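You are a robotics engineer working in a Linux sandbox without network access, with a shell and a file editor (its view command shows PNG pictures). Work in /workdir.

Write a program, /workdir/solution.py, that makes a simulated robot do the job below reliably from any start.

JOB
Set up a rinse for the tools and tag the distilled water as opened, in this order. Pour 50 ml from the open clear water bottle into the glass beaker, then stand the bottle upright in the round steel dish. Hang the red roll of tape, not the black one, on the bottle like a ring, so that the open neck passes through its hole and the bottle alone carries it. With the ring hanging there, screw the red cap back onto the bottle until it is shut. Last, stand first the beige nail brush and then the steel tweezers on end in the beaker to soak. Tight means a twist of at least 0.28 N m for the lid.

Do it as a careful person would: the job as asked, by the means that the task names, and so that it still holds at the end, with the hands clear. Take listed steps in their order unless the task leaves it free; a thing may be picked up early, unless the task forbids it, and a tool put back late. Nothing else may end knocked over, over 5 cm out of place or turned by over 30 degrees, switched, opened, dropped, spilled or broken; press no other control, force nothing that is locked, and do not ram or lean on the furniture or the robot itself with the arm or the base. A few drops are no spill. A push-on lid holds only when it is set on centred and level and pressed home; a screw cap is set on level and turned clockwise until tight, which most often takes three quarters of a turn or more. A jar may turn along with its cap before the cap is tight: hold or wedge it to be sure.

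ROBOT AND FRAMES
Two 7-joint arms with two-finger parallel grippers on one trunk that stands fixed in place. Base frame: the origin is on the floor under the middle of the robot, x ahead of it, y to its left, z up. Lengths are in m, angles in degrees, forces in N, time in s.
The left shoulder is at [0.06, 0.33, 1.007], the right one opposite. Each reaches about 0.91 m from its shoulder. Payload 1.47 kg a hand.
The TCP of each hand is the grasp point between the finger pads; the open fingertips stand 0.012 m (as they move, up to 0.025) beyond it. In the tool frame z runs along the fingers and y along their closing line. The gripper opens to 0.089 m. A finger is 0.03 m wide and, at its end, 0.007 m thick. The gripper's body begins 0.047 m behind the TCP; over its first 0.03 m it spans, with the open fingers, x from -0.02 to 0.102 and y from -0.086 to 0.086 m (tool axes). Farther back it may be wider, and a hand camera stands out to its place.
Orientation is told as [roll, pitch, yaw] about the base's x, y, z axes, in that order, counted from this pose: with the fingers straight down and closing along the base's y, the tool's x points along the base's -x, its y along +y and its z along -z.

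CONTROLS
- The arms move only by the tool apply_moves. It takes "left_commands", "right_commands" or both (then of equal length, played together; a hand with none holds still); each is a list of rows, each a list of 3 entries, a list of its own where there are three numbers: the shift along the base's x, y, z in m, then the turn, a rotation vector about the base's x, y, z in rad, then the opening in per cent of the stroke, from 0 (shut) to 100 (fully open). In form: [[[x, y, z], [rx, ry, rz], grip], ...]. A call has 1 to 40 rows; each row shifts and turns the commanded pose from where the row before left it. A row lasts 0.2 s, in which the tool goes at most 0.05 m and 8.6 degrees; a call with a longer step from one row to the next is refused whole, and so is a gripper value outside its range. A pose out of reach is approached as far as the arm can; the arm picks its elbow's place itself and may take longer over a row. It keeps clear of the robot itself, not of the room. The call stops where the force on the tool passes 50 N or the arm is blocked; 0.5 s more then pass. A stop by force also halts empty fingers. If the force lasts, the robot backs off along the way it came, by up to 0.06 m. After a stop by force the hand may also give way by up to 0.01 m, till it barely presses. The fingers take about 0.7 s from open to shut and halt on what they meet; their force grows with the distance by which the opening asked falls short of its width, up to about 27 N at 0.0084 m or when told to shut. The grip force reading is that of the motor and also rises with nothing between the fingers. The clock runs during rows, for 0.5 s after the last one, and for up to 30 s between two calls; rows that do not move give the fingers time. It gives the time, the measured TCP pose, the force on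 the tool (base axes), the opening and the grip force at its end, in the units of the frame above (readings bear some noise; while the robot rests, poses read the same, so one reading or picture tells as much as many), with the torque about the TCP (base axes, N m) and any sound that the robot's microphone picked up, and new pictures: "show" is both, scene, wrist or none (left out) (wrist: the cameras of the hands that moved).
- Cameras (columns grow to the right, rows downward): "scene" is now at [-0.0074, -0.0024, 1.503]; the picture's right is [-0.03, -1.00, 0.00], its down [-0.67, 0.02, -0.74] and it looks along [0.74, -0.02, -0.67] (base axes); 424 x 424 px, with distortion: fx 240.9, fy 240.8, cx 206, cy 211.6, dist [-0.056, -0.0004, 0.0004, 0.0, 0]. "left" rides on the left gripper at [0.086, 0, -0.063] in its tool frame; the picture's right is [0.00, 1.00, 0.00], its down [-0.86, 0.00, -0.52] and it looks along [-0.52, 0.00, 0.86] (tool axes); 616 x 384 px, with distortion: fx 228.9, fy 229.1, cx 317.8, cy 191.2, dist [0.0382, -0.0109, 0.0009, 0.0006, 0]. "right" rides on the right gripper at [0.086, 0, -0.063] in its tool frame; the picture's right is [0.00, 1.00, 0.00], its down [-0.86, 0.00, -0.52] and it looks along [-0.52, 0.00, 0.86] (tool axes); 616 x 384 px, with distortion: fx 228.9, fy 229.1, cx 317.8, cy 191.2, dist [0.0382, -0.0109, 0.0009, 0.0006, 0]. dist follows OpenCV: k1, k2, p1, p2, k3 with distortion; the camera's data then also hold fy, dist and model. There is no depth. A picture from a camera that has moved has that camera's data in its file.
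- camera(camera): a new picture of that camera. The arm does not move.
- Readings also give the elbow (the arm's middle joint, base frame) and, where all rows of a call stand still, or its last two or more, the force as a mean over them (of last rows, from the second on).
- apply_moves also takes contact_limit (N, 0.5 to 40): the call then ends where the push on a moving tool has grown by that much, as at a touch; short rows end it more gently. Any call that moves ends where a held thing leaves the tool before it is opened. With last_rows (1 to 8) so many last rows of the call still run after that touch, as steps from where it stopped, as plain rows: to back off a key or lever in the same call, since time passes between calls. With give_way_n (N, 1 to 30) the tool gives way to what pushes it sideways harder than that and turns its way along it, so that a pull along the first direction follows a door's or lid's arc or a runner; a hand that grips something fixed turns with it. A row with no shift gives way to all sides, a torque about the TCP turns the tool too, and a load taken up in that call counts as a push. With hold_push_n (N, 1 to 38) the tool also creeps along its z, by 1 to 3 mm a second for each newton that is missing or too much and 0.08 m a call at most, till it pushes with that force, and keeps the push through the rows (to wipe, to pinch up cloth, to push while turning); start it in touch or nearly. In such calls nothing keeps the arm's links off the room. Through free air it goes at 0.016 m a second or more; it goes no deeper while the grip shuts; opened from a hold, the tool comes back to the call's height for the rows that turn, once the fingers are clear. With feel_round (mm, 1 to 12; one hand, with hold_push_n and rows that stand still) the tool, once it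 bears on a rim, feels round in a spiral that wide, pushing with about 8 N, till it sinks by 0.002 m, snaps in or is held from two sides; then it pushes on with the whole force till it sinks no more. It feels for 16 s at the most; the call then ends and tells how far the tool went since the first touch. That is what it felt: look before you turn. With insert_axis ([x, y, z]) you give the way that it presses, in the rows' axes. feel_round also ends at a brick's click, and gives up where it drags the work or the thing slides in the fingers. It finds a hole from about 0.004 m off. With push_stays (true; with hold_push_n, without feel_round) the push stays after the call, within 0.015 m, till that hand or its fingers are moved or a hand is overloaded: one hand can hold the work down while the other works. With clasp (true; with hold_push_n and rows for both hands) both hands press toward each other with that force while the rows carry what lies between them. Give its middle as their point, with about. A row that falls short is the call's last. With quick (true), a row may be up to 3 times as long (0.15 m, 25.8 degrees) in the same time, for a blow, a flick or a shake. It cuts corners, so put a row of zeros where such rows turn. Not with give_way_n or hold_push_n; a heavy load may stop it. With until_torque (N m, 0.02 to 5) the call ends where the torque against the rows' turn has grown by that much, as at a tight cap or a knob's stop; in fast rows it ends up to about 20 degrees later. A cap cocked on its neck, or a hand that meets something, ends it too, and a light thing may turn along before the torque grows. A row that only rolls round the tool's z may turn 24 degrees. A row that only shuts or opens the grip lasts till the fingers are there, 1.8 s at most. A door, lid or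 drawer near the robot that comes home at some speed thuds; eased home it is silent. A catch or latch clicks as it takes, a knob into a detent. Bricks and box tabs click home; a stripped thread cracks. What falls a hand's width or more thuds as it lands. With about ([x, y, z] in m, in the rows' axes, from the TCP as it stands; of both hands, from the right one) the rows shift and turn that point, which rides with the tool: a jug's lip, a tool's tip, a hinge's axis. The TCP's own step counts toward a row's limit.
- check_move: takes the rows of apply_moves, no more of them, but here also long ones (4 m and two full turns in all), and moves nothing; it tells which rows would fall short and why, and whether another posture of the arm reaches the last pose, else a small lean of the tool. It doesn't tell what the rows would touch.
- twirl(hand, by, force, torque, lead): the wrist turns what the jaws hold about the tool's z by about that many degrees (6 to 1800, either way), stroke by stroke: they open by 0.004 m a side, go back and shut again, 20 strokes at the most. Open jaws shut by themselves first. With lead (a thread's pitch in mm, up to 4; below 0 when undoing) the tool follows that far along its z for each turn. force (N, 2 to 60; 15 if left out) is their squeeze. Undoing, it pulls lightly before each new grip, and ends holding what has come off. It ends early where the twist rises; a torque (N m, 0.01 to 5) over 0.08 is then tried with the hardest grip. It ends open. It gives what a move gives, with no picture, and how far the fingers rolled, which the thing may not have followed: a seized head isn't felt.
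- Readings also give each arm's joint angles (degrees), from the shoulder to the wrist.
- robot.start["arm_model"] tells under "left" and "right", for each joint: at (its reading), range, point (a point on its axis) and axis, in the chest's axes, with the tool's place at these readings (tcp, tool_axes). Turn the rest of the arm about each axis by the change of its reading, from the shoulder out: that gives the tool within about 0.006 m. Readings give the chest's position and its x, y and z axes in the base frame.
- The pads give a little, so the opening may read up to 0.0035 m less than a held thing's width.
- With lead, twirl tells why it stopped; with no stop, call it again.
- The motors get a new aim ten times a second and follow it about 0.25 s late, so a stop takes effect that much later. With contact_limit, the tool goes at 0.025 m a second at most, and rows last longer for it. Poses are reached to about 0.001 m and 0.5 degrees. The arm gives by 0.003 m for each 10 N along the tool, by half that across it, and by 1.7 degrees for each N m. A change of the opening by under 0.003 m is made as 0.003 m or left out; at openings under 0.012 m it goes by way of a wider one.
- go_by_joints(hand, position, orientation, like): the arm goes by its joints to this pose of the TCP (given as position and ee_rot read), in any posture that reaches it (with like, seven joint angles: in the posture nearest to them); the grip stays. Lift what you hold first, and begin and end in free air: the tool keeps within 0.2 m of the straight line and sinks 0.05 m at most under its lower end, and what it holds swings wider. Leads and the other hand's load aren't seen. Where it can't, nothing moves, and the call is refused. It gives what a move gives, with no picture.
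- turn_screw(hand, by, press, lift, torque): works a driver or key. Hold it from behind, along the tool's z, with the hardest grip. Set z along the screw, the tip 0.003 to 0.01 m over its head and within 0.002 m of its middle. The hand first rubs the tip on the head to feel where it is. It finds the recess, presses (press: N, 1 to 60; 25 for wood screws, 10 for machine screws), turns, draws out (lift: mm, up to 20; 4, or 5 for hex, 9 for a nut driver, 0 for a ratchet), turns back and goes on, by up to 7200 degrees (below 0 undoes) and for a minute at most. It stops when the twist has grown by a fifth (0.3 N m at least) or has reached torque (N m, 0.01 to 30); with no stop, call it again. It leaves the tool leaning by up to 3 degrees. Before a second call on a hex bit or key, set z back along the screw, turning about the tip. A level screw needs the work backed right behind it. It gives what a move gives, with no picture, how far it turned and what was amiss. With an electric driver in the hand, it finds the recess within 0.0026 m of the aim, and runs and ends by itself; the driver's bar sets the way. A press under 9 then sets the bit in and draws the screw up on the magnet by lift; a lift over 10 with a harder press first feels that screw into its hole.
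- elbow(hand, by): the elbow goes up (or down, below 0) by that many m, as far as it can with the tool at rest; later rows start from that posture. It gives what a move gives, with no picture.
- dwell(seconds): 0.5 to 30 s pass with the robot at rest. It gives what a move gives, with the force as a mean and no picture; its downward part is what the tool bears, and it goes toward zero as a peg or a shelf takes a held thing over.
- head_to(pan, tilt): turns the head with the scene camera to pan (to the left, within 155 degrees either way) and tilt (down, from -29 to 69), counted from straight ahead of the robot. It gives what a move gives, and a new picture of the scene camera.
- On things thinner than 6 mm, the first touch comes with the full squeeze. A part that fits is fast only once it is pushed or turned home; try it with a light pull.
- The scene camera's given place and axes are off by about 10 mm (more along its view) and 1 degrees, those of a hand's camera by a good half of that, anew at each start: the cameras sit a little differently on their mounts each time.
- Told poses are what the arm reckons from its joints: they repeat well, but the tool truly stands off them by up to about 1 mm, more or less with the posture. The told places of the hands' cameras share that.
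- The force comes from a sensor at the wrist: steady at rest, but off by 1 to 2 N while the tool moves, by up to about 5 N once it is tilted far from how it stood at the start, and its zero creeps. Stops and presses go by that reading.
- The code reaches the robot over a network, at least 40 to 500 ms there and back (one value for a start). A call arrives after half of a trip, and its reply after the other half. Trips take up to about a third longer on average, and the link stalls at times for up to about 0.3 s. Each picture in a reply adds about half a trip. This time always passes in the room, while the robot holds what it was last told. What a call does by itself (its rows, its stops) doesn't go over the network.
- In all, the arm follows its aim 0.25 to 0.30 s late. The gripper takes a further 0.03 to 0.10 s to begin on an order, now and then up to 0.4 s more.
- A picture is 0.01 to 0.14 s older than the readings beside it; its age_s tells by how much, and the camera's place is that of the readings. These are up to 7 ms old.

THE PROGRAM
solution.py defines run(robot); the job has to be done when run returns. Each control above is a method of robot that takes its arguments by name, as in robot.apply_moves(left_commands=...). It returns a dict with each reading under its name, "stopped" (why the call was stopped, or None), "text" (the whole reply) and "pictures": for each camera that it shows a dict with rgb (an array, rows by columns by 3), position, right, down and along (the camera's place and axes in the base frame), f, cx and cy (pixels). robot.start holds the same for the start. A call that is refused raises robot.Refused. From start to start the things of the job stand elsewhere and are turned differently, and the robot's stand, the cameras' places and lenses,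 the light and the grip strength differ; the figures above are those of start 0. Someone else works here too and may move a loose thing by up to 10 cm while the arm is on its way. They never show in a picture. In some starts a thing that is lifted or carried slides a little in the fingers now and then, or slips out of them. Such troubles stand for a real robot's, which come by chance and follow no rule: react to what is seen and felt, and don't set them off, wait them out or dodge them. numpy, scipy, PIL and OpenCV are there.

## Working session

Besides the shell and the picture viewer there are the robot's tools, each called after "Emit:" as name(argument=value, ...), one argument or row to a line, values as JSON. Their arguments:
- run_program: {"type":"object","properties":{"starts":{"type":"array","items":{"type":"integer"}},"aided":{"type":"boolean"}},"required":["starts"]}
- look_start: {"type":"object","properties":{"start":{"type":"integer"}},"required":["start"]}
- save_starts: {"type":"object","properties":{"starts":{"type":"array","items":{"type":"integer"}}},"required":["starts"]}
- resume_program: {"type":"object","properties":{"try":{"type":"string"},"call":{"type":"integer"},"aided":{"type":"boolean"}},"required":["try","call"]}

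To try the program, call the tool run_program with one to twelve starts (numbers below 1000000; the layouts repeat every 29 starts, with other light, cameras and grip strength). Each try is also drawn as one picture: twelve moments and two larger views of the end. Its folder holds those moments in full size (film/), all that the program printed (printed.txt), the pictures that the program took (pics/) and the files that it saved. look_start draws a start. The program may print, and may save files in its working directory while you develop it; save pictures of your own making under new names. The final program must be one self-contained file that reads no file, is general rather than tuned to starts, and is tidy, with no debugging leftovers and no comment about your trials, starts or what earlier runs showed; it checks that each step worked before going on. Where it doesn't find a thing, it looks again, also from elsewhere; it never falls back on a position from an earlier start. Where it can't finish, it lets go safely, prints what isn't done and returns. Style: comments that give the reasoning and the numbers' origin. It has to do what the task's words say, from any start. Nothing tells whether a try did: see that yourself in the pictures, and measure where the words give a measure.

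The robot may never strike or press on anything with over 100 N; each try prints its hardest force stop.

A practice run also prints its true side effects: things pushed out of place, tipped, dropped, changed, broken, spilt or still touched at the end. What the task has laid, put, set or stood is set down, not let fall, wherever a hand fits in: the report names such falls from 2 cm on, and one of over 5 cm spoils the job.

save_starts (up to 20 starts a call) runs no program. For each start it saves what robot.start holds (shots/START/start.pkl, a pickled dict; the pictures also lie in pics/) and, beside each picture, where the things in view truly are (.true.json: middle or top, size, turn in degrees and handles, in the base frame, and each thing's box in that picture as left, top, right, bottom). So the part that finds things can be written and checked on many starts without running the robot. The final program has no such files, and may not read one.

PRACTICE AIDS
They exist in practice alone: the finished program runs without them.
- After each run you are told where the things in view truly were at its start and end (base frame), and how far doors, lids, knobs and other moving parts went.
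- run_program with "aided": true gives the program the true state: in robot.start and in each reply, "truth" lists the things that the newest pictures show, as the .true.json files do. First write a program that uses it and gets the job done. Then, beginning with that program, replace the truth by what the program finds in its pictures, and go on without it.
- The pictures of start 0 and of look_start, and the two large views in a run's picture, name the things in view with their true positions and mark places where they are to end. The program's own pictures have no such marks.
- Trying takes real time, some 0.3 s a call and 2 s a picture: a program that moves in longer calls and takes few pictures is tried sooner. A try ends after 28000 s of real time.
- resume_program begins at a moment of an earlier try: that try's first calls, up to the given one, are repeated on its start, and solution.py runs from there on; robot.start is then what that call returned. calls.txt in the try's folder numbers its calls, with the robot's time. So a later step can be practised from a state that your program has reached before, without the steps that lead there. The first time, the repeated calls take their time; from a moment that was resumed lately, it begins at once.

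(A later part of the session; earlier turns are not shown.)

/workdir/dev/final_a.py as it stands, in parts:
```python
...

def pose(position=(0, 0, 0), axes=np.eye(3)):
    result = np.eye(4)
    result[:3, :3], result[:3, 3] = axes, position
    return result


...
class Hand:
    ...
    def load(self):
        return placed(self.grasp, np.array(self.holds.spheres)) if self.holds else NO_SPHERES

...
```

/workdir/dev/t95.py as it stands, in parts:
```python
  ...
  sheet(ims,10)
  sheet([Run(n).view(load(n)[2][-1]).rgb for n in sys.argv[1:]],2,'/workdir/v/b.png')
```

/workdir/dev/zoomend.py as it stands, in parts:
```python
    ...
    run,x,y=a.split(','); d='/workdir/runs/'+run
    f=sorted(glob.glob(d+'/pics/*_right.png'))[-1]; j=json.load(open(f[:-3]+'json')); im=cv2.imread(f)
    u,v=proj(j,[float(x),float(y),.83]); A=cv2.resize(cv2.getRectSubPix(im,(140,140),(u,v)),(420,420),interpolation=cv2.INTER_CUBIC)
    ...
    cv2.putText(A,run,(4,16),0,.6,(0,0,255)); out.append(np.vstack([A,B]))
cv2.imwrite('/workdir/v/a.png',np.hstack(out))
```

Emit:
run_program(
  starts=[386,387,388,389,390,391,392,393,394,395,396,397],
)

```text
start 386: the program ran to its end; ended at 383 s after 203 calls; force stops 0; side effects: none; picture: runs/037_start386/film.png
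truly, at the start (base frame, m): distilled water bottle middle [0.621, -0.031, 0.871], turned -87.0 degrees; lab beaker middle [0.696, -0.131, 0.797], turned -85.0 degrees; parts dish top [0.633, 0.213, 0.764], turned 101.0 degrees; insulating tape middle [0.753, 0.376, 0.759], turned 86.0 degrees; nail brush middle [0.726, -0.51, 0.767], turned -160.0 degrees; beaker top [0.696, -0.133, 0.754], turned -85.0 degrees; tweezers middle [0.615, -0.496, 0.754], turned 120.0 degrees
truly, at the end (base frame, m): distilled water bottle middle [0.635, 0.217, 0.885], turned -66.0 degrees; lab beaker middle [0.696, -0.131, 0.797], turned -85.0 degrees; parts dish top [0.633, 0.213, 0.764], turned 101.0 degrees; insulating tape middle [0.633, 0.218, 0.976], turned -15.0 degrees; nail brush middle [0.698, -0.127, 0.801], turned 82.0 degrees; beaker top [0.696, -0.133, 0.754], turned -85.0 degrees; tweezers middle [0.689, -0.157, 0.814], turned 60.0 degrees; lid middle [0.635, 0.217, 1.0], turned 157.0 degrees; insulating tape middle [0.675, 0.41, 0.759], turned -90.0 degrees; steel parts dish middle [0.633, 0.213, 0.771], turned 101.0 degrees; soldering iron middle [0.873, 0.372, 0.788], turned -90.0 degrees; rechargeable battery middle [0.848, -0.456, 0.757], turned -81.0 degrees
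truly, parts that move: copy socket jaw slides from 0 (shut) to 5 (open) mm: 0 at the start, 0 to 0 on the way, 0 at the end; tester bay spring slides from 0 (shut) to 4 (open) mm: -0 at the start, -0 to -0 on the way, -0 at the end; copy socket lever turns from 0 (shut) to 80 (open) degrees: 0 at the start, 0 to 0 on the way, 0 at the end; tester dial turns from 0 (shut) to 180 (open) degrees: 0 at the start, 0 to 0 on the way, 0 at the end; write button slides from 0 (shut) to 3 (open) mm: -0 at the start, -0 to -0 on the way, -0 at the end; check button slides from 0 (shut) to 3 (open) mm: -0 at the start, -0 to -0 on the way, -0 at the end; eraser timer dial turns from 0 (shut) to 270 (open) degrees: 0 at the start, 0 to 0 on the way, 0 at the end; fume fan switch turns from 0 (shut) to 44 (open) degrees: -0 at the start, -0 to -0 on the way, -0 at the end
poured 49 ml
done

start 387: the program ran to its end; ended at 392 s after 202 calls; force stops 0; side effects: none; picture: runs/037_start387/film.png
truly, at the start (base frame, m): distilled water bottle middle [0.645, -0.04, 0.871], turned -133.0 degrees; lab beaker middle [0.686, -0.255, 0.797], turned 112.0 degrees; parts dish top [0.615, 0.17, 0.764], turned -90.0 degrees; insulating tape middle [0.513, 0.524, 0.759], turned -163.0 degrees; nail brush middle [0.501, -0.362, 0.767], turned 159.0 degrees; beaker top [0.685, -0.253, 0.754], turned 112.0 degrees; tweezers middle [0.483, -0.114, 0.754], turned -100.0 degrees; lid middle [0.52, 0.07, 0.761], turned -90.0 degrees; steel parts dish middle [0.615, 0.17, 0.771], turned -90.0 degrees
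truly, at the end (base frame, m): distilled water bottle middle [0.617, 0.174, 0.885], turned -124.0 degrees; lab beaker middle [0.686, -0.255, 0.797], turned 112.0 degrees; parts dish top [0.615, 0.17, 0.764], turned -90.0 degrees; insulating tape middle [0.617, 0.174, 0.975], turned -154.0 degrees; nail brush middle [0.688, -0.249, 0.801], turned -129.0 degrees; beaker top [0.685, -0.253, 0.754], turned 112.0 degrees; tweezers middle [0.671, -0.275, 0.814], turned 60.0 degrees; lid middle [0.617, 0.174, 1.0], turned 171.0 degrees; insulating tape middle [0.575, 0.41, 0.759], turned -90.0 degrees; soldering iron middle [0.773, 0.372, 0.788], turned -90.0 degrees; rechargeable battery middle [0.748, -0.456, 0.757], turned -81.0 degrees; second charger bay spring middle [0.796, -0.406, 0.784], slid to -0.0 (shut 0.0, open 0.004); rechargeable battery middle [0.741, -0.534, 0.757], turned -76.0 degrees; first charger bay spring middle [0.796, -0.364, 0.784], slid to -0.0 (shut 0.0, open 0.004); rechargeable battery middle [0.762, -0.495, 0.757], turned -98.0 degrees; iron stand middle [0.772, 0.367, 0.773], turned -90.0 degrees
truly, parts that move: soldering station switch turns from 0 (shut) to 44 (open) degrees: -0 at the start, -0 to -0 on the way, -0 at the end; temperature dial turns from 0 (shut) to 270 (open) degrees: 0 at the start, 0 to 0 on the way, 0 at the end; copy socket jaw slides from 0 (shut) to 5 (open) mm: 0 at the start, 0 to 0 on the way, 0 at the end; copy socket lever turns from 0 (shut) to 80 (open) degrees: 0 at the start, 0 to 0 on the way, 0 at the end; write button slides from 0 (shut) to 3 (open) mm: -0 at the start, -0 to -0 on the way, -0 at the end; fume fan switch turns from 0 (shut) to 44 (open) degrees: -0 at the start, -0 to -0 on the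 way, -0 at the end; tester dial turns from 0 (shut) to 180 (open) degrees: 0 at the start, 0 to 0 on the way, 0 at the end; first charger bay spring slides from 0 (shut) to 4 (open) mm: -0 at the start, -0 to -0 on the way, -0 at the end
poured 48 ml
done

start 388: the program ran to its end; ended at 379 s after 214 calls; force stops 0; side effects: none; picture: runs/037_start388/film.png
truly, at the start (base frame, m): distilled water bottle middle [0.637, 0.005, 0.871], turned 38.0 degrees; lab beaker middle [0.71, -0.276, 0.797], turned 122.0 degrees; parts dish top [0.665, 0.22, 0.764], turned -90.0 degrees; insulating tape middle [0.526, 0.463, 0.759], turned 78.0 degrees; nail brush middle [0.612, -0.347, 0.767], turned -85.0 degrees; beaker top [0.709, -0.274, 0.754], turned 122.0 degrees; tweezers middle [0.621, -0.142, 0.754], turned -90.0 degrees
truly, at the end (base frame, m): distilled water bottle middle [0.668, 0.222, 0.885], turned 38.0 degrees; lab beaker middle [0.71, -0.276, 0.797], turned 122.0 degrees; parts dish top [0.665, 0.22, 0.764], turned -90.0 degrees; insulating tape middle [0.67, 0.221, 0.975], turned 129.0 degrees; nail brush middle [0.713, -0.282, 0.801], turned -61.0 degrees; beaker top [0.709, -0.274, 0.754], turned 122.0 degrees; tweezers middle [0.708, -0.26, 0.808], turned -166.0 degrees; lid middle [0.668, 0.222, 1.0], turned 80.0 degrees; insulating tape middle [0.625, 0.46, 0.759], turned -90.0 degrees; soldering iron middle [0.823, 0.422, 0.788], turned -90.0 degrees; steel parts dish middle [0.665, 0.22, 0.771], turned -90.0 degrees; rechargeable battery middle [0.791, -0.484, 0.757], turned -76.0 degrees; rechargeable battery middle [0.798, -0.406, 0.757], turned -81.0 degrees; rechargeable battery middle [0.812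, -0.445, 0.757], turned -98.0 degrees; rechargeable battery middle [0.806, -0.523, 0.757], turned -101.0 degrees; iron stand middle [0.822, 0.417, 0.773], turned -90.0 degrees
truly, parts that move: soldering station switch turns from 0 (shut) to 44 (open) degrees: -0 at the start, -0 to -0 on the way, -0 at the end; copy socket jaw slides from 0 (shut) to 5 (open) mm: 0 at the start, 0 to 0 on the way, 0 at the end; tester dial turns from 0 (shut) to 180 (open) degrees: 0 at the start, 0 to 0 on the way, 0 at the end; tester bay spring slides from 0 (shut) to 4 (open) mm: -0 at the start, -0 to -0 on the way, -0 at the end; check button slides from 0 (shut) to 3 (open) mm: -0 at the start, -0 to -0 on the way, -0 at the end; copy socket lever turns from 0 (shut) to 80 (open) degrees: 0 at the start, 0 to 0 on the way, 0 at the end; write button slides from 0 (shut) to 3 (open) mm: -0 at the start, -0 to -0 on the way, -0 at the end; eraser timer dial turns from 0 (shut) to 270 (open) degrees: 0 at the start, 0 to 0 on the way, 0 at the end
poured 48 ml
stand the tweezers in the beaker: the tweezers had been moved
stand the tweezers in the beaker: the tweezers had been moved
done

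start 389: the program ran to its end; ended at 412 s after 203 calls; force stops 0; side effects: none; picture: runs/037_start389/film.png
truly, at the start (base frame, m): distilled water bottle middle [0.626, 0.013, 0.871], turned -165.0 degrees; lab beaker middle [0.688, -0.101, 0.797], turned -8.0 degrees; parts dish top [0.665, 0.27, 0.764], turned -90.0 degrees; insulating tape middle [0.638, 0.423, 0.759], turned 56.0 degrees; nail brush middle [0.525, -0.089, 0.767], turned 72.0 degrees; beaker top [0.69, -0.101, 0.754], turned -8.0 degrees; tweezers middle [0.562, -0.231, 0.754], turned 94.0 degrees; lid middle [0.57, 0.17, 0.761], turned -90.0 degrees
truly, at the end (base frame, m): distilled water bottle middle [0.668, 0.271, 0.885], turned -166.0 degrees; lab beaker middle [0.688, -0.101, 0.797], turned -8.0 degrees; parts dish top [0.665, 0.27, 0.764], turned -90.0 degrees; insulating tape middle [0.668, 0.271, 0.975], turned 134.0 degrees; nail brush middle [0.697, -0.108, 0.801], turned 141.0 degrees; beaker top [0.69, -0.101, 0.754], turned -8.0 degrees; tweezers middle [0.671, -0.103, 0.809], turned 79.0 degrees; lid middle [0.668, 0.271, 1.0], turned 156.0 degrees; insulating tape middle [0.625, 0.51, 0.759], turned -90.0 degrees; steel parts dish middle [0.665, 0.27, 0.771], turned -90.0 degrees; soldering iron middle [0.822, 0.472, 0.788], turned -90.0 degrees; rechargeable battery middle [0.791, -0.434, 0.757], turned -76.0 degrees; rechargeable battery middle [0.806, -0.473, 0.757], turned -101.0 degrees; rechargeable battery middle [0.798, -0.356, 0.757], turned -81.0 degrees; rechargeable battery middle [0.812, -0.395, 0.757], turned -98.0 degrees; iron stand middle [0.822, 0.468, 0.773], turned -90.0 degrees
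truly, parts that move: tester dial turns from 0 (shut) to 180 (open) degrees: 0 at the start, 0 to 0 on the way, 0 at the end; copy socket jaw slides from 0 (shut) to 5 (open) mm: 0 at the start, 0 to 0 on the way, 0 at the end; write button slides from 0 (shut) to 3 (open) mm: -0 at the start, -0 to -0 on the way, -0 at the end; copy socket lever turns from 0 (shut) to 80 (open) degrees: 0 at the start, 0 to 0 on the way, 0 at the end; tester bay spring slides from 0 (shut) to 4 (open) mm: -0 at the start, -0 to -0 on the way, -0 at the end; check button slides from 0 (shut) to 3 (open) mm: -0 at the start, -0 to -0 on the way, -0 at the end; fume fan switch turns from 0 (shut) to 44 (open) degrees: -0 at the start, -0 to -0 on the way, -0 at the end; soldering station switch turns from 0 (shut) to 44 (open) degrees: -0 at the start, -0 to -0 on the way, -0 at the end
poured 49 ml
done

start 390: the program ran to its end; ended at 441 s after 218 calls; force stops 0; side effects: none; picture: runs/037_start390/film.png
truly, at the start (base frame, m): distilled water bottle middle [0.71, 0.019, 0.871], turned 171.0 degrees; lab beaker middle [0.678, -0.155, 0.797], turned 162.0 degrees; parts dish top [0.665, 0.22, 0.764], turned -90.0 degrees; insulating tape middle [0.576, 0.344, 0.759], turned -79.0 degrees; nail brush middle [0.584, -0.398, 0.767], turned -17.0 degrees; beaker top [0.676, -0.154, 0.754], turned 162.0 degrees; tweezers middle [0.581, -0.123, 0.754], turned -81.0 degrees
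truly, at the end (base frame, m): distilled water bottle middle [0.666, 0.221, 0.885], turned -168.0 degrees; lab beaker middle [0.678, -0.155, 0.797], turned 162.0 degrees; parts dish top [0.665, 0.22, 0.764], turned -90.0 degrees; insulating tape middle [0.667, 0.221, 0.976], turned -62.0 degrees; nail brush middle [0.677, -0.147, 0.801], turned -110.0 degrees; beaker top [0.676, -0.154, 0.754], turned 162.0 degrees; tweezers middle [0.669, -0.179, 0.814], turned 60.0 degrees; lid middle [0.666, 0.221, 1.0], turned 169.0 degrees; insulating tape middle [0.625, 0.46, 0.759], turned -90.0 degrees; soldering iron middle [0.823, 0.422, 0.788], turned -90.0 degrees; rechargeable battery middle [0.791, -0.484, 0.757], turned -76.0 degrees; steel parts dish middle [0.665, 0.22, 0.771], turned -90.0 degrees; rechargeable battery middle [0.798, -0.406, 0.757], turned -81.0 degrees; rechargeable battery middle [0.812, -0.445, 0.757], turned -98.0 degrees; rechargeable battery middle [0.806, -0.523, 0.757], turned -101.0 degrees; iron stand middle [0.822, 0.417, 0.773], turned -90.0 degrees
truly, parts that move: soldering station switch turns from 0 (shut) to 44 (open) degrees: -0 at the start, -0 to -0 on the way, -0 at the end; copy socket jaw slides from 0 (shut) to 5 (open) mm: 0 at the start, 0 to 0 on the way, 0 at the end; tester dial turns from 0 (shut) to 180 (open) degrees: 0 at the start, 0 to 0 on the way, 0 at the end; tester bay spring slides from 0 (shut) to 4 (open) mm: -0 at the start, -0 to -0 on the way, -0 at the end; check button slides from 0 (shut) to 3 (open) mm: -0 at the start, -0 to -0 on the way, -0 at the end; write button slides from 0 (shut) to 3 (open) mm: -0 at the start, -0 to -0 on the way, -0 at the end; copy socket lever turns from 0 (shut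) to 80 (open) degrees: 0 at the start, 0 to 0 on the way, 0 at the end; eraser timer dial turns from 0 (shut) to 270 (open) degrees: 0 at the start, 0 to 0 on the way, 0 at the end
poured 49 ml
done

start 391: the program ran to its end; ended at 448 s after 230 calls; force stops 0; side effects: none; picture: runs/037_start391/film.png
truly, at the start (base frame, m): distilled water bottle middle [0.642, 0.099, 0.871], turned -175.0 degrees; lab beaker middle [0.527, 0.069, 0.797], turned 91.0 degrees; parts dish top [0.665, 0.27, 0.764], turned -90.0 degrees; insulating tape middle [0.53, 0.361, 0.759], turned -23.0 degrees; nail brush middle [0.651, -0.319, 0.767], turned 36.0 degrees; tweezers middle [0.69, -0.01, 0.754], turned 0.0 degrees
truly, at the end (base frame, m): distilled water bottle middle [0.666, 0.274, 0.885], turned -155.0 degrees; lab beaker middle [0.527, 0.069, 0.797], turned 91.0 degrees; parts dish top [0.665, 0.27, 0.764], turned -90.0 degrees; insulating tape middle [0.668, 0.274, 0.975], turned 28.0 degrees; nail brush middle [0.526, 0.077, 0.801], turned -99.0 degrees; tweezers middle [0.521, 0.053, 0.814], turned -80.0 degrees; lid middle [0.666, 0.274, 1.0], turned -9.0 degrees; insulating tape middle [0.625, 0.51, 0.759], turned -90.0 degrees; steel parts dish middle [0.665, 0.27, 0.771], turned -90.0 degrees; soldering iron middle [0.822, 0.472, 0.788], turned -90.0 degrees; rechargeable battery middle [0.791, -0.434, 0.757], turned -76.0 degrees; rechargeable battery middle [0.806, -0.473, 0.757], turned -101.0 degrees; rechargeable battery middle [0.798, -0.356, 0.757], turned -81.0 degrees; rechargeable battery middle [0.812, -0.395, 0.757], turned -98.0 degrees; iron stand middle [0.822, 0.468, 0.773], turned -90.0 degrees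; circuit board middle [0.806, 0.318, 0.76], turned -86.0 degrees
truly, parts that move: tester dial turns from 0 (shut) to 180 (open) degrees: 0 at the start, 0 to 0 on the way, 0 at the end; copy socket jaw slides from 0 (shut) to 5 (open) mm: 0 at the start, 0 to 0 on the way, 0 at the end; check button slides from 0 (shut) to 3 (open) mm: -0 at the start, -0 to -0 on the way, -0 at the end; copy socket lever turns from 0 (shut) to 80 (open) degrees: 0 at the start, 0 to 0 on the way, 0 at the end; eraser timer dial turns from 0 (shut) to 270 (open) degrees: 0 at the start, 0 to 0 on the way, 0 at the end; write button slides from 0 (shut) to 3 (open) mm: -0 at the start, -0 to -0 on the way, -0 at the end; fume fan switch turns from 0 (shut) to 44 (open) degrees: -0 at the start, -0 to -0 on the way, -0 at the end; second charger bay spring slides from 0 (shut) to 4 (open) mm: -0 at the start, -0 to -0 on the way, -0 at the end
poured 51 ml
done

start 392: the program ran to its end; ended at 379 s after 205 calls; force stops 0; side effects: none; picture: runs/037_start392/film.png
truly, at the start (base frame, m): distilled water bottle middle [0.707, 0.027, 0.871], turned -83.0 degrees; lab beaker middle [0.543, -0.035, 0.797], turned 165.0 degrees; parts dish top [0.591, 0.358, 0.764], turned 177.0 degrees; insulating tape middle [0.536, 0.626, 0.759], turned 53.0 degrees; nail brush middle [0.724, -0.266, 0.767], turned 19.0 degrees; tweezers middle [0.563, -0.223, 0.754], turned 17.0 degrees
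truly, at the end (base frame, m): distilled water bottle middle [0.592, 0.366, 0.885], turned -71.0 degrees; lab beaker middle [0.543, -0.035, 0.797], turned 165.0 degrees; parts dish top [0.591, 0.358, 0.764], turned 177.0 degrees; insulating tape middle [0.592, 0.366, 0.975], turned 78.0 degrees; nail brush middle [0.548, -0.029, 0.801], turned -141.0 degrees; beaker top [0.541, -0.035, 0.754], turned 165.0 degrees; tweezers middle [0.536, -0.048, 0.807], turned 138.0 degrees; lid middle [0.592, 0.366, 1.0], turned 140.0 degrees; steel parts dish middle [0.591, 0.358, 0.771], turned 177.0 degrees; insulating tape middle [0.625, 0.51, 0.759], turned -90.0 degrees; rechargeable battery middle [0.791, -0.434, 0.757], turned -76.0 degrees; rechargeable battery middle [0.806, -0.473, 0.757], turned -101.0 degrees; rechargeable battery middle [0.798, -0.356, 0.757], turned -81.0 degrees; rechargeable battery middle [0.812, -0.395, 0.757], turned -98.0 degrees; iron stand middle [0.822, 0.468, 0.773], turned -90.0 degrees; circuit board middle [0.806, 0.318, 0.76], turned -86.0 degrees
truly, parts that move: tester dial turns from 0 (shut) to 180 (open) degrees: 0 at the start, 0 to 0 on the way, 0 at the end; copy socket jaw slides from 0 (shut) to 5 (open) mm: 0 at the start, 0 to 0 on the way, 0 at the end; write button slides from 0 (shut) to 3 (open) mm: -0 at the start, -0 to -0 on the way, -0 at the end; check button slides from 0 (shut) to 3 (open) mm: -0 at the start, -0 to -0 on the way, -0 at the end; copy socket lever turns from 0 (shut) to 80 (open) degrees: 0 at the start, 0 to 0 on the way, 0 at the end; eraser timer dial turns from 0 (shut) to 270 (open) degrees: 0 at the start, 0 to 0 on the way, 0 at the end; soldering station switch turns from 0 (shut) to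 44 (open) degrees: -0 at the start, -0 to -0 on the way, -0 at the end; temperature dial turns from 0 (shut) to 270 (open) degrees: 0 at the start, 0 to 0 on the way, 0 at the end
poured 50 ml
done

start 393: the program ran to its end; ended at 470 s after 227 calls; force stops 0; side effects: none; picture: runs/037_start393/film.png
truly, at the start (base frame, m): distilled water bottle middle [0.629, -0.031, 0.871], turned 123.0 degrees; lab beaker middle [0.693, -0.254, 0.797], turned -67.0 degrees; parts dish top [0.665, 0.22, 0.764], turned -90.0 degrees; insulating tape middle [0.61, 0.558, 0.759], turned 15.0 degrees; nail brush middle [0.62, -0.457, 0.767], turned 40.0 degrees; beaker top [0.694, -0.255, 0.754], turned -67.0 degrees; tweezers middle [0.529, -0.26, 0.754], turned 88.0 degrees
truly, at the end (base frame, m): distilled water bottle middle [0.665, 0.222, 0.885], turned 135.0 degrees; lab beaker middle [0.693, -0.254, 0.797], turned -67.0 degrees; insulating tape middle [0.665, 0.222, 0.975], turned 15.0 degrees; nail brush middle [0.696, -0.251, 0.801], turned -111.0 degrees; beaker top [0.694, -0.255, 0.754], turned -67.0 degrees; tweezers middle [0.68, -0.277, 0.814], turned 60.0 degrees; lid middle [0.665, 0.222, 1.0], turned 170.0 degrees; insulating tape middle [0.625, 0.46, 0.759], turned -90.0 degrees; soldering iron middle [0.823, 0.422, 0.788], turned -90.0 degrees; rechargeable battery middle [0.791, -0.484, 0.757], turned -76.0 degrees; steel parts dish middle [0.665, 0.22, 0.771], turned -90.0 degrees; rechargeable battery middle [0.798, -0.406, 0.757], turned -81.0 degrees; rechargeable battery middle [0.812, -0.445, 0.757], turned -98.0 degrees; rechargeable battery middle [0.806, -0.523, 0.757], turned -101.0 degrees; iron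 stand middle [0.822, 0.417, 0.773], turned -90.0 degrees; second charger bay spring middle [0.846, -0.356, 0.784], slid to -0.0 (shut 0.0, open 0.004)
truly, parts that move: soldering station switch turns from 0 (shut) to 44 (open) degrees: -0 at the start, -0 to -0 on the way, -0 at the end; copy socket jaw slides from 0 (shut) to 5 (open) mm: 0 at the start, 0 to 0 on the way, 0 at the end; tester dial turns from 0 (shut) to 180 (open) degrees: 0 at the start, 0 to 0 on the way, 0 at the end; first charger bay spring slides from 0 (shut) to 4 (open) mm: -0 at the start, -0 to -0 on the way, -0 at the end; check button slides from 0 (shut) to 3 (open) mm: -0 at the start, -0 to -0 on the way, -0 at the end; tester bay spring slides from 0 (shut) to 4 (open) mm: -0 at the start, -0 to -0 on the way, -0 at the end; copy socket lever turns from 0 (shut) to 80 (open) degrees: 0 at the start, 0 to 0 on the way, 0 at the end; write button slides from 0 (shut) to 3 (open) mm: -0 at the start, -0 to -0 on the way, -0 at the end
poured 51 ml
done

start 394: the program ran to its end; ended at 452 s after 217 calls; force stops 0; side effects: none; picture: runs/037_start394/film.png
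truly, at the start (base frame, m): distilled water bottle middle [0.602, -0.012, 0.871], turned 60.0 degrees; lab beaker middle [0.718, -0.141, 0.797], turned -84.0 degrees; parts dish top [0.665, 0.22, 0.764], turned -90.0 degrees; insulating tape middle [0.531, 0.355, 0.759], turned -24.0 degrees; nail brush middle [0.739, -0.32, 0.767], turned -20.0 degrees; beaker top [0.718, -0.143, 0.754], turned -84.0 degrees; tweezers middle [0.686, -0.435, 0.754], turned -155.0 degrees
truly, at the end (base frame, m): distilled water bottle middle [0.664, 0.224, 0.885], turned 45.0 degrees; lab beaker middle [0.718, -0.141, 0.797], turned -84.0 degrees; parts dish top [0.665, 0.22, 0.764], turned -90.0 degrees; insulating tape middle [0.664, 0.224, 0.975], turned 15.0 degrees; nail brush middle [0.719, -0.135, 0.801], turned -101.0 degrees; beaker top [0.718, -0.143, 0.754], turned -84.0 degrees; tweezers middle [0.708, -0.154, 0.807], turned -22.0 degrees; lid middle [0.664, 0.224, 1.0], turned 158.0 degrees; insulating tape middle [0.625, 0.46, 0.759], turned -90.0 degrees; soldering iron middle [0.823, 0.422, 0.788], turned -90.0 degrees; rechargeable battery middle [0.791, -0.484, 0.757], turned -76.0 degrees; steel parts dish middle [0.665, 0.22, 0.771], turned -90.0 degrees; rechargeable battery middle [0.798, -0.406, 0.757], turned -81.0 degrees; rechargeable battery middle [0.812, -0.445, 0.757], turned -98.0 degrees; rechargeable battery middle [0.806, -0.523, 0.757], turned -101.0 degrees; iron stand middle [0.822, 0.417, 0.773], turned -90.0 degrees
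truly, parts that move: soldering station switch turns from 0 (shut) to 44 (open) degrees: -0 at the start, -0 to -0 on the way, -0 at the end; copy socket jaw slides from 0 (shut) to 5 (open) mm: 0 at the start, 0 to 0 on the way, 0 at the end; tester dial turns from 0 (shut) to 180 (open) degrees: 0 at the start, 0 to 0 on the way, 0 at the end; tester bay spring slides from 0 (shut) to 4 (open) mm: -0 at the start, -0 to -0 on the way, -0 at the end; copy socket lever turns from 0 (shut) to 80 (open) degrees: 0 at the start, 0 to 0 on the way, 0 at the end; write button slides from 0 (shut) to 3 (open) mm: -0 at the start, -0 to -0 on the way, -0 at the end; check button slides from 0 (shut) to 3 (open) mm: -0 at the start, -0 to -0 on the way, -0 at the end; fume fan switch turns from 0 (shut) to 44 (open) degrees: -0 at the start, -0 to -0 on the way, -0 at the end
poured 48 ml
done

start 395: the program ran to its end; ended at 433 s after 228 calls; force stops 0; side effects: none; picture: runs/037_start395/film.png
truly, at the start (base frame, m): distilled water bottle middle [0.689, 0.099, 0.871], turned 123.0 degrees; lab beaker middle [0.72, -0.1, 0.797], turned -159.0 degrees; parts dish top [0.573, 0.288, 0.764], turned 90.0 degrees; insulating tape middle [0.545, 0.441, 0.759], turned 92.0 degrees; nail brush middle [0.712, -0.308, 0.767], turned -45.0 degrees; beaker top [0.718, -0.1, 0.754], turned -159.0 degrees; tweezers middle [0.564, -0.361, 0.754], turned -67.0 degrees
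truly, at the end (base frame, m): distilled water bottle middle [0.574, 0.294, 0.885], turned 154.0 degrees; lab beaker middle [0.72, -0.1, 0.797], turned -159.0 degrees; parts dish top [0.573, 0.288, 0.764], turned 90.0 degrees; insulating tape middle [0.576, 0.293, 0.975], turned 7.0 degrees; nail brush middle [0.721, -0.091, 0.801], turned -116.0 degrees; beaker top [0.718, -0.1, 0.754], turned -159.0 degrees; tweezers middle [0.711, -0.114, 0.814], turned -119.0 degrees; lid middle [0.574, 0.294, 1.0], turned -177.0 degrees; insulating tape middle [0.625, 0.46, 0.759], turned -90.0 degrees; steel parts dish middle [0.573, 0.288, 0.771], turned 90.0 degrees; soldering iron middle [0.823, 0.422, 0.788], turned -90.0 degrees; rechargeable battery middle [0.791, -0.484, 0.757], turned -76.0 degrees; rechargeable battery middle [0.798, -0.406, 0.757], turned -81.0 degrees; rechargeable battery middle [0.812, -0.445, 0.757], turned -98.0 degrees; iron stand middle [0.822, 0.417, 0.773], turned -90.0 degrees; rechargeable battery middle [0.806, -0.523, 0.757], turned -101.0 degrees
truly, parts that move: soldering station switch turns from 0 (shut) to 44 (open) degrees: -0 at the start, -0 to -0 on the way, -0 at the end; copy socket jaw slides from 0 (shut) to 5 (open) mm: 0 at the start, 0 to 0 on the way, 0 at the end; tester dial turns from 0 (shut) to 180 (open) degrees: 0 at the start, 0 to 0 on the way, 0 at the end; tester bay spring slides from 0 (shut) to 4 (open) mm: -0 at the start, -0 to -0 on the way, -0 at the end; eraser timer dial turns from 0 (shut) to 270 (open) degrees: 0 at the start, 0 to 0 on the way, 0 at the end; copy socket lever turns from 0 (shut) to 80 (open) degrees: 0 at the start, 0 to 0 on the way, 0 at the end; check button slides from 0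 (shut) to 3 (open) mm: -0 at the start, -0 to -0 on the way, -0 at the end; write button slides from 0 (shut) to 3 (open) mm: -0 at the start, -0 to -0 on the way, -0 at the end
poured 51 ml
done

start 396: the program ran to its end; ended at 581 s after 257 calls; force stops 0; side effects: none; picture: runs/037_start396/film.png
truly, at the start (base frame, m): distilled water bottle middle [0.596, -0.015, 0.871], turned 170.0 degrees; lab beaker middle [0.63, -0.128, 0.797], turned -119.0 degrees; parts dish top [0.597, 0.279, 0.764], turned -81.0 degrees; insulating tape middle [0.535, 0.482, 0.759], turned 176.0 degrees; nail brush middle [0.728, -0.107, 0.767], turned 116.0 degrees; beaker top [0.629, -0.129, 0.754], turned -119.0 degrees; tweezers middle [0.549, -0.455, 0.754], turned -164.0 degrees
truly, at the end (base frame, m): distilled water bottle middle [0.602, 0.283, 0.885], turned -171.0 degrees; lab beaker middle [0.63, -0.128, 0.797], turned -119.0 degrees; parts dish top [0.597, 0.279, 0.764], turned -81.0 degrees; insulating tape middle [0.6, 0.283, 0.975], turned 156.0 degrees; nail brush middle [0.633, -0.125, 0.801], turned -161.0 degrees; tweezers middle [0.625, -0.148, 0.814], turned -100.0 degrees; lid middle [0.602, 0.283, 1.0], turned 141.0 degrees; insulating tape middle [0.625, 0.46, 0.759], turned -90.0 degrees; steel parts dish middle [0.597, 0.279, 0.771], turned -81.0 degrees; soldering iron middle [0.823, 0.422, 0.788], turned -90.0 degrees; rechargeable battery middle [0.791, -0.484, 0.757], turned -76.0 degrees; rechargeable battery middle [0.798, -0.406, 0.757], turned -81.0 degrees; rechargeable battery middle [0.812, -0.445, 0.757], turned -98.0 degrees; rechargeable battery middle [0.806, -0.523, 0.757], turned -101.0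 degrees; iron stand middle [0.822, 0.417, 0.773], turned -90.0 degrees; second charger bay spring middle [0.846, -0.356, 0.784], slid to -0.0 (shut 0.0, open 0.004)
truly, parts that move: soldering station switch turns from 0 (shut) to 44 (open) degrees: -0 at the start, -0 to -0 on the way, -0 at the end; copy socket jaw slides from 0 (shut) to 5 (open) mm: 0 at the start, 0 to 0 on the way, 0 at the end; tester dial turns from 0 (shut) to 180 (open) degrees: 0 at the start, 0 to 0 on the way, 0 at the end; tester bay spring slides from 0 (shut) to 4 (open) mm: -0 at the start, -0 to -0 on the way, -0 at the end; write button slides from 0 (shut) to 3 (open) mm: -0 at the start, -0 to -0 on the way, -0 at the end; copy socket lever turns from 0 (shut) to 80 (open) degrees: 0 at the start, 0 to 0 on the way, 0 at the end; check button slides from 0 (shut) to 3 (open) mm: -0 at the start, -0 to -0 on the way, -0 at the end; temperature dial turns from 0 (shut) to 270 (open) degrees: 0 at the start, 0 to 0 on the way, 0 at the end
poured 49 ml
stand the nail brush in the beaker: the nail brush slipped out of the fingers
stand the nail brush in the beaker: lost sight of the nail brush
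done

start 397: the program ran to its end; ended at 380 s after 207 calls; force stops 0; side effects: none; picture: runs/037_start397/film.png
truly, at the start (base frame, m): distilled water bottle middle [0.711, -0.003, 0.871], turned -83.0 degrees; lab beaker middle [0.597, -0.224, 0.797], turned -101.0 degrees; parts dish top [0.598, 0.303, 0.764], turned 163.0 degrees; insulating tape middle [0.531, 0.513, 0.759], turned 106.0 degrees; nail brush middle [0.719, -0.214, 0.767], turned -109.0 degrees; beaker top [0.597, -0.226, 0.754], turned -101.0 degrees; tweezers middle [0.592, -0.047, 0.754], turned 64.0 degrees
truly, at the end (base frame, m): distilled water bottle middle [0.598, 0.308, 0.885], turned -65.0 degrees; lab beaker middle [0.597, -0.224, 0.797], turned -101.0 degrees; parts dish top [0.598, 0.303, 0.764], turned 164.0 degrees; insulating tape middle [0.598, 0.308, 0.975], turned 85.0 degrees; nail brush middle [0.598, -0.233, 0.801], turned -80.0 degrees; beaker top [0.597, -0.226, 0.754], turned -101.0 degrees; tweezers middle [0.589, -0.21, 0.814], turned 55.0 degrees; lid middle [0.598, 0.308, 1.0], turned 175.0 degrees; insulating tape middle [0.625, 0.46, 0.759], turned -90.0 degrees; steel parts dish middle [0.598, 0.303, 0.771], turned 164.0 degrees; soldering iron middle [0.823, 0.422, 0.788], turned -90.0 degrees; rechargeable battery middle [0.791, -0.484, 0.757], turned -76.0 degrees; rechargeable battery middle [0.798, -0.406, 0.757], turned -81.0 degrees; rechargeable battery middle [0.812, -0.445, 0.757], turned -98.0 degrees; rechargeable battery middle [0.806, -0.523, 0.757], turned -101.0 degrees; iron stand middle [0.822, 0.417, 0.773], turned -90.0 degrees
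truly, parts that move: soldering station switch turns from 0 (shut) to 44 (open) degrees: -0 at the start, -0 to -0 on the way, -0 at the end; copy socket jaw slides from 0 (shut) to 5 (open) mm: 0 at the start, 0 to 0 on the way, 0 at the end; tester dial turns from 0 (shut) to 180 (open) degrees: 0 at the start, 0 to 0 on the way, 0 at the end; tester bay spring slides from 0 (shut) to 4 (open) mm: -0 at the start, -0 to -0 on the way, -0 at the end; write button slides from 0 (shut) to 3 (open) mm: -0 at the start, -0 to -0 on the way, -0 at the end; check button slides from 0 (shut) to 3 (open) mm: -0 at the start, -0 to -0 on the way, -0 at the end; copy socket lever turns from 0 (shut) to 80 (open) degrees: 0 at the start, 0 to 0 on the way, 0 at the end; eraser timer dial turns from 0 (shut) to 270 (open) degrees: 0 at the start, 0 to 0 on the way, 0 at the end
poured 50 ml
done
```

```bash
cd /workdir; cmp solution.py dev/final_a.py && echo same; cmp solution.py runs/037_start386/solution.py && echo ran; python3 - <<'E'
import glob,json,cv2,numpy as np
B={386:(.696,-.131),387:(.686,-.255),388:(.71,-.276),389:(.688,-.101),390:(.678,-.155),391:(.527,.069),392:(.543,-.035),393:(.693,-.254),394:(.718,-.141),395:(.72,-.1),396:(.63,-.128),397:(.597,-.224)}
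D={386:(.635,.217),387:(.617,.174),388:(.668,.222),389:(.668,.271),390:(.666,.221),391:(.666,.274),392:(.592,.366),393:(.665,.222),394:(.664,.224),395:(.574,.294),396:(.602,.283),397:(.598,.308)}
def proj(j,p):
    d=np.array(p)-j['position']; return j['cx']+j['f']*(d@j['right'])/(d@j['along']), j['cy']+j['f']*(d@j['down'])/(d@j['along'])
A=[];C=[]
for s,(x,y) in B.items():
    d=f'/workdir/runs/037_start{s}'
    f=sorted(glob.glob(d+'/pics/*_right.png'))[-1]; j=json.load(open(f[:-3]+'json')); im=cv2.imread(f)
    a=cv2.resize(cv2.getRectSubPix(im,(130,130),proj(j,[x,y,.83])),(210,210),interpolation=cv2.INTER_CUBIC); cv2.putText(a,str(s),(4,16),0,.6,(0,0,255)); A.append(a)
    im=cv2.imread(sorted(glob.glob(d+'/film/*'))[-1]); h,w=im.shape[:2]
    j=json.load(open(sorted(glob.glob(d+'/pics/*_scene.json'))[0])); u,v=proj(j,[*D[s],.9]); k=h/424
    c=cv2.resize(cv2.getRectSubPix(im,(int(100*k),int(100*k)),((w-h)/2+u*k,v*k)),(210,210),interpolation=cv2.INTER_CUBIC); C.append(c)
cv2.imwrite('/workdir/v/a.png',np.vstack([np.hstack(A[:6]),np.hstack(C[:6]),np.hstack(A[6:]),np.hstack(C[6:])]))
# 388: the tweezers' pictures
d='/workdir/runs/037_start388'; F=sorted(glob.glob(d+'/pics/*_right.png'))[-9:-3]
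ims=[cv2.resize(cv2.imread(f),(420,262)) for f in F]
for im,f in zip(ims,F): cv2.putText(im,f[-13:-10]+' z=%.3f'%json.load(open(f[:-3]+'json'))['position'][2],(4,16),0,.6,(0,0,255))
cv2.imwrite('/workdir/v/b.png',np.vstack([np.hstack(ims[:3]),np.hstack(ims[3:])]))
E
```

```text
same
ran
```

View /workdir/v/a.png

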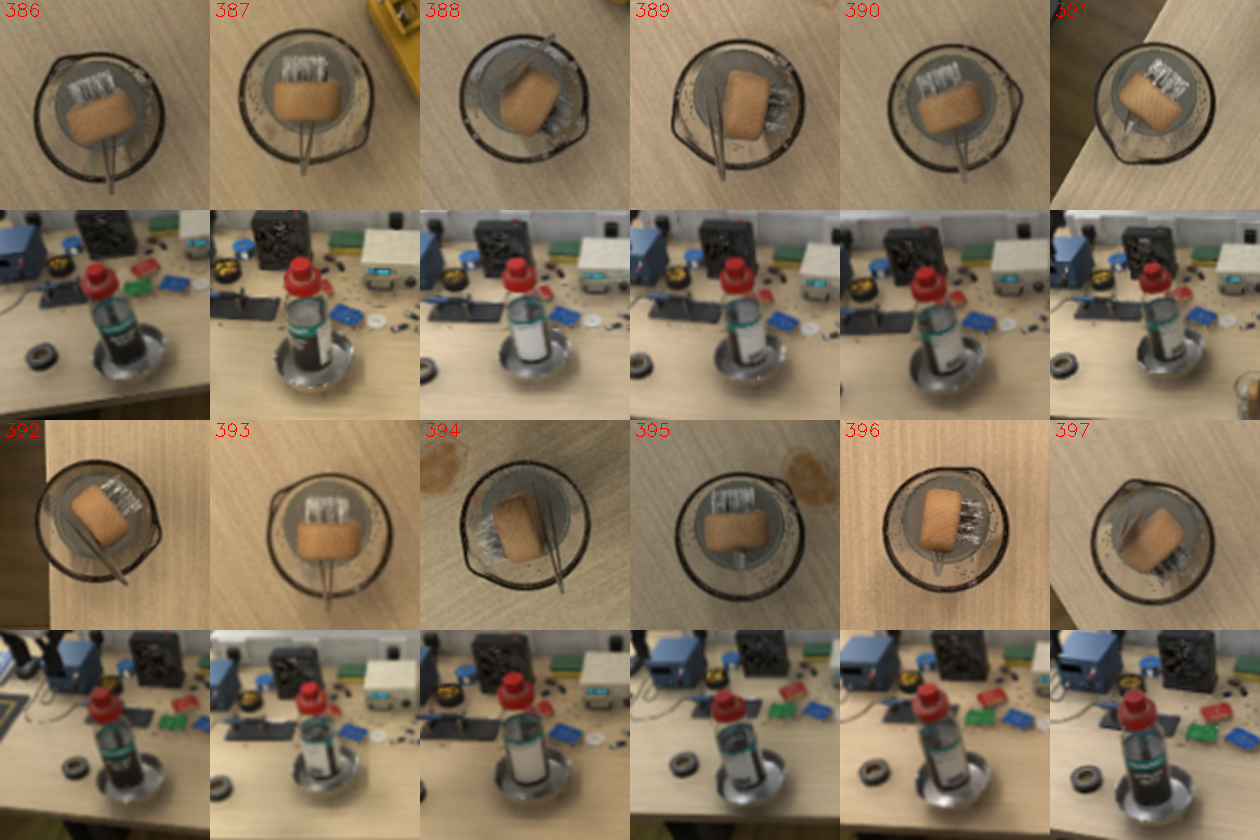

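View /workdir/v/b.png

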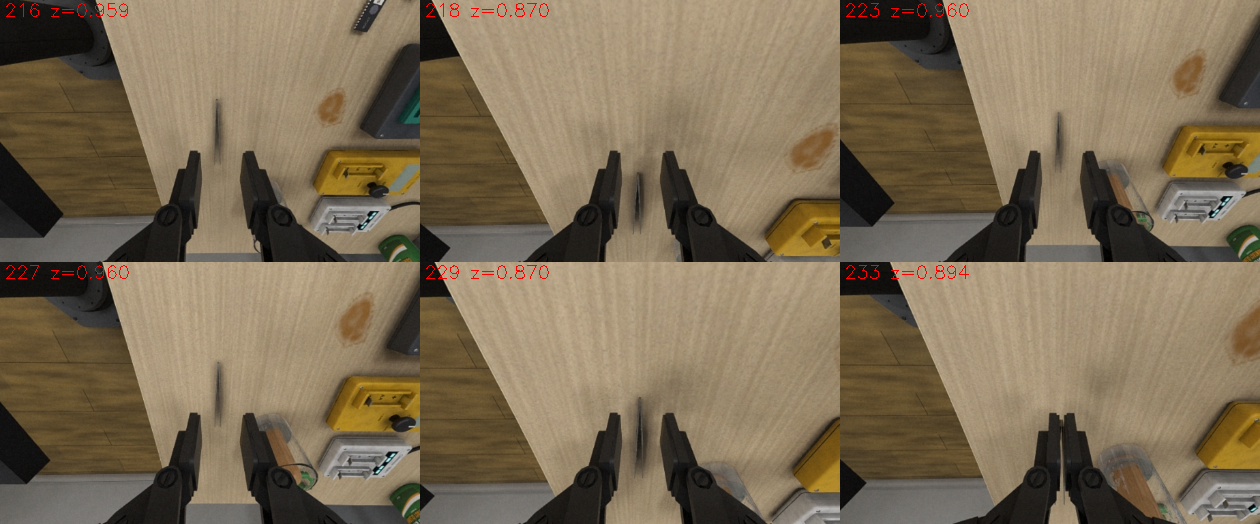

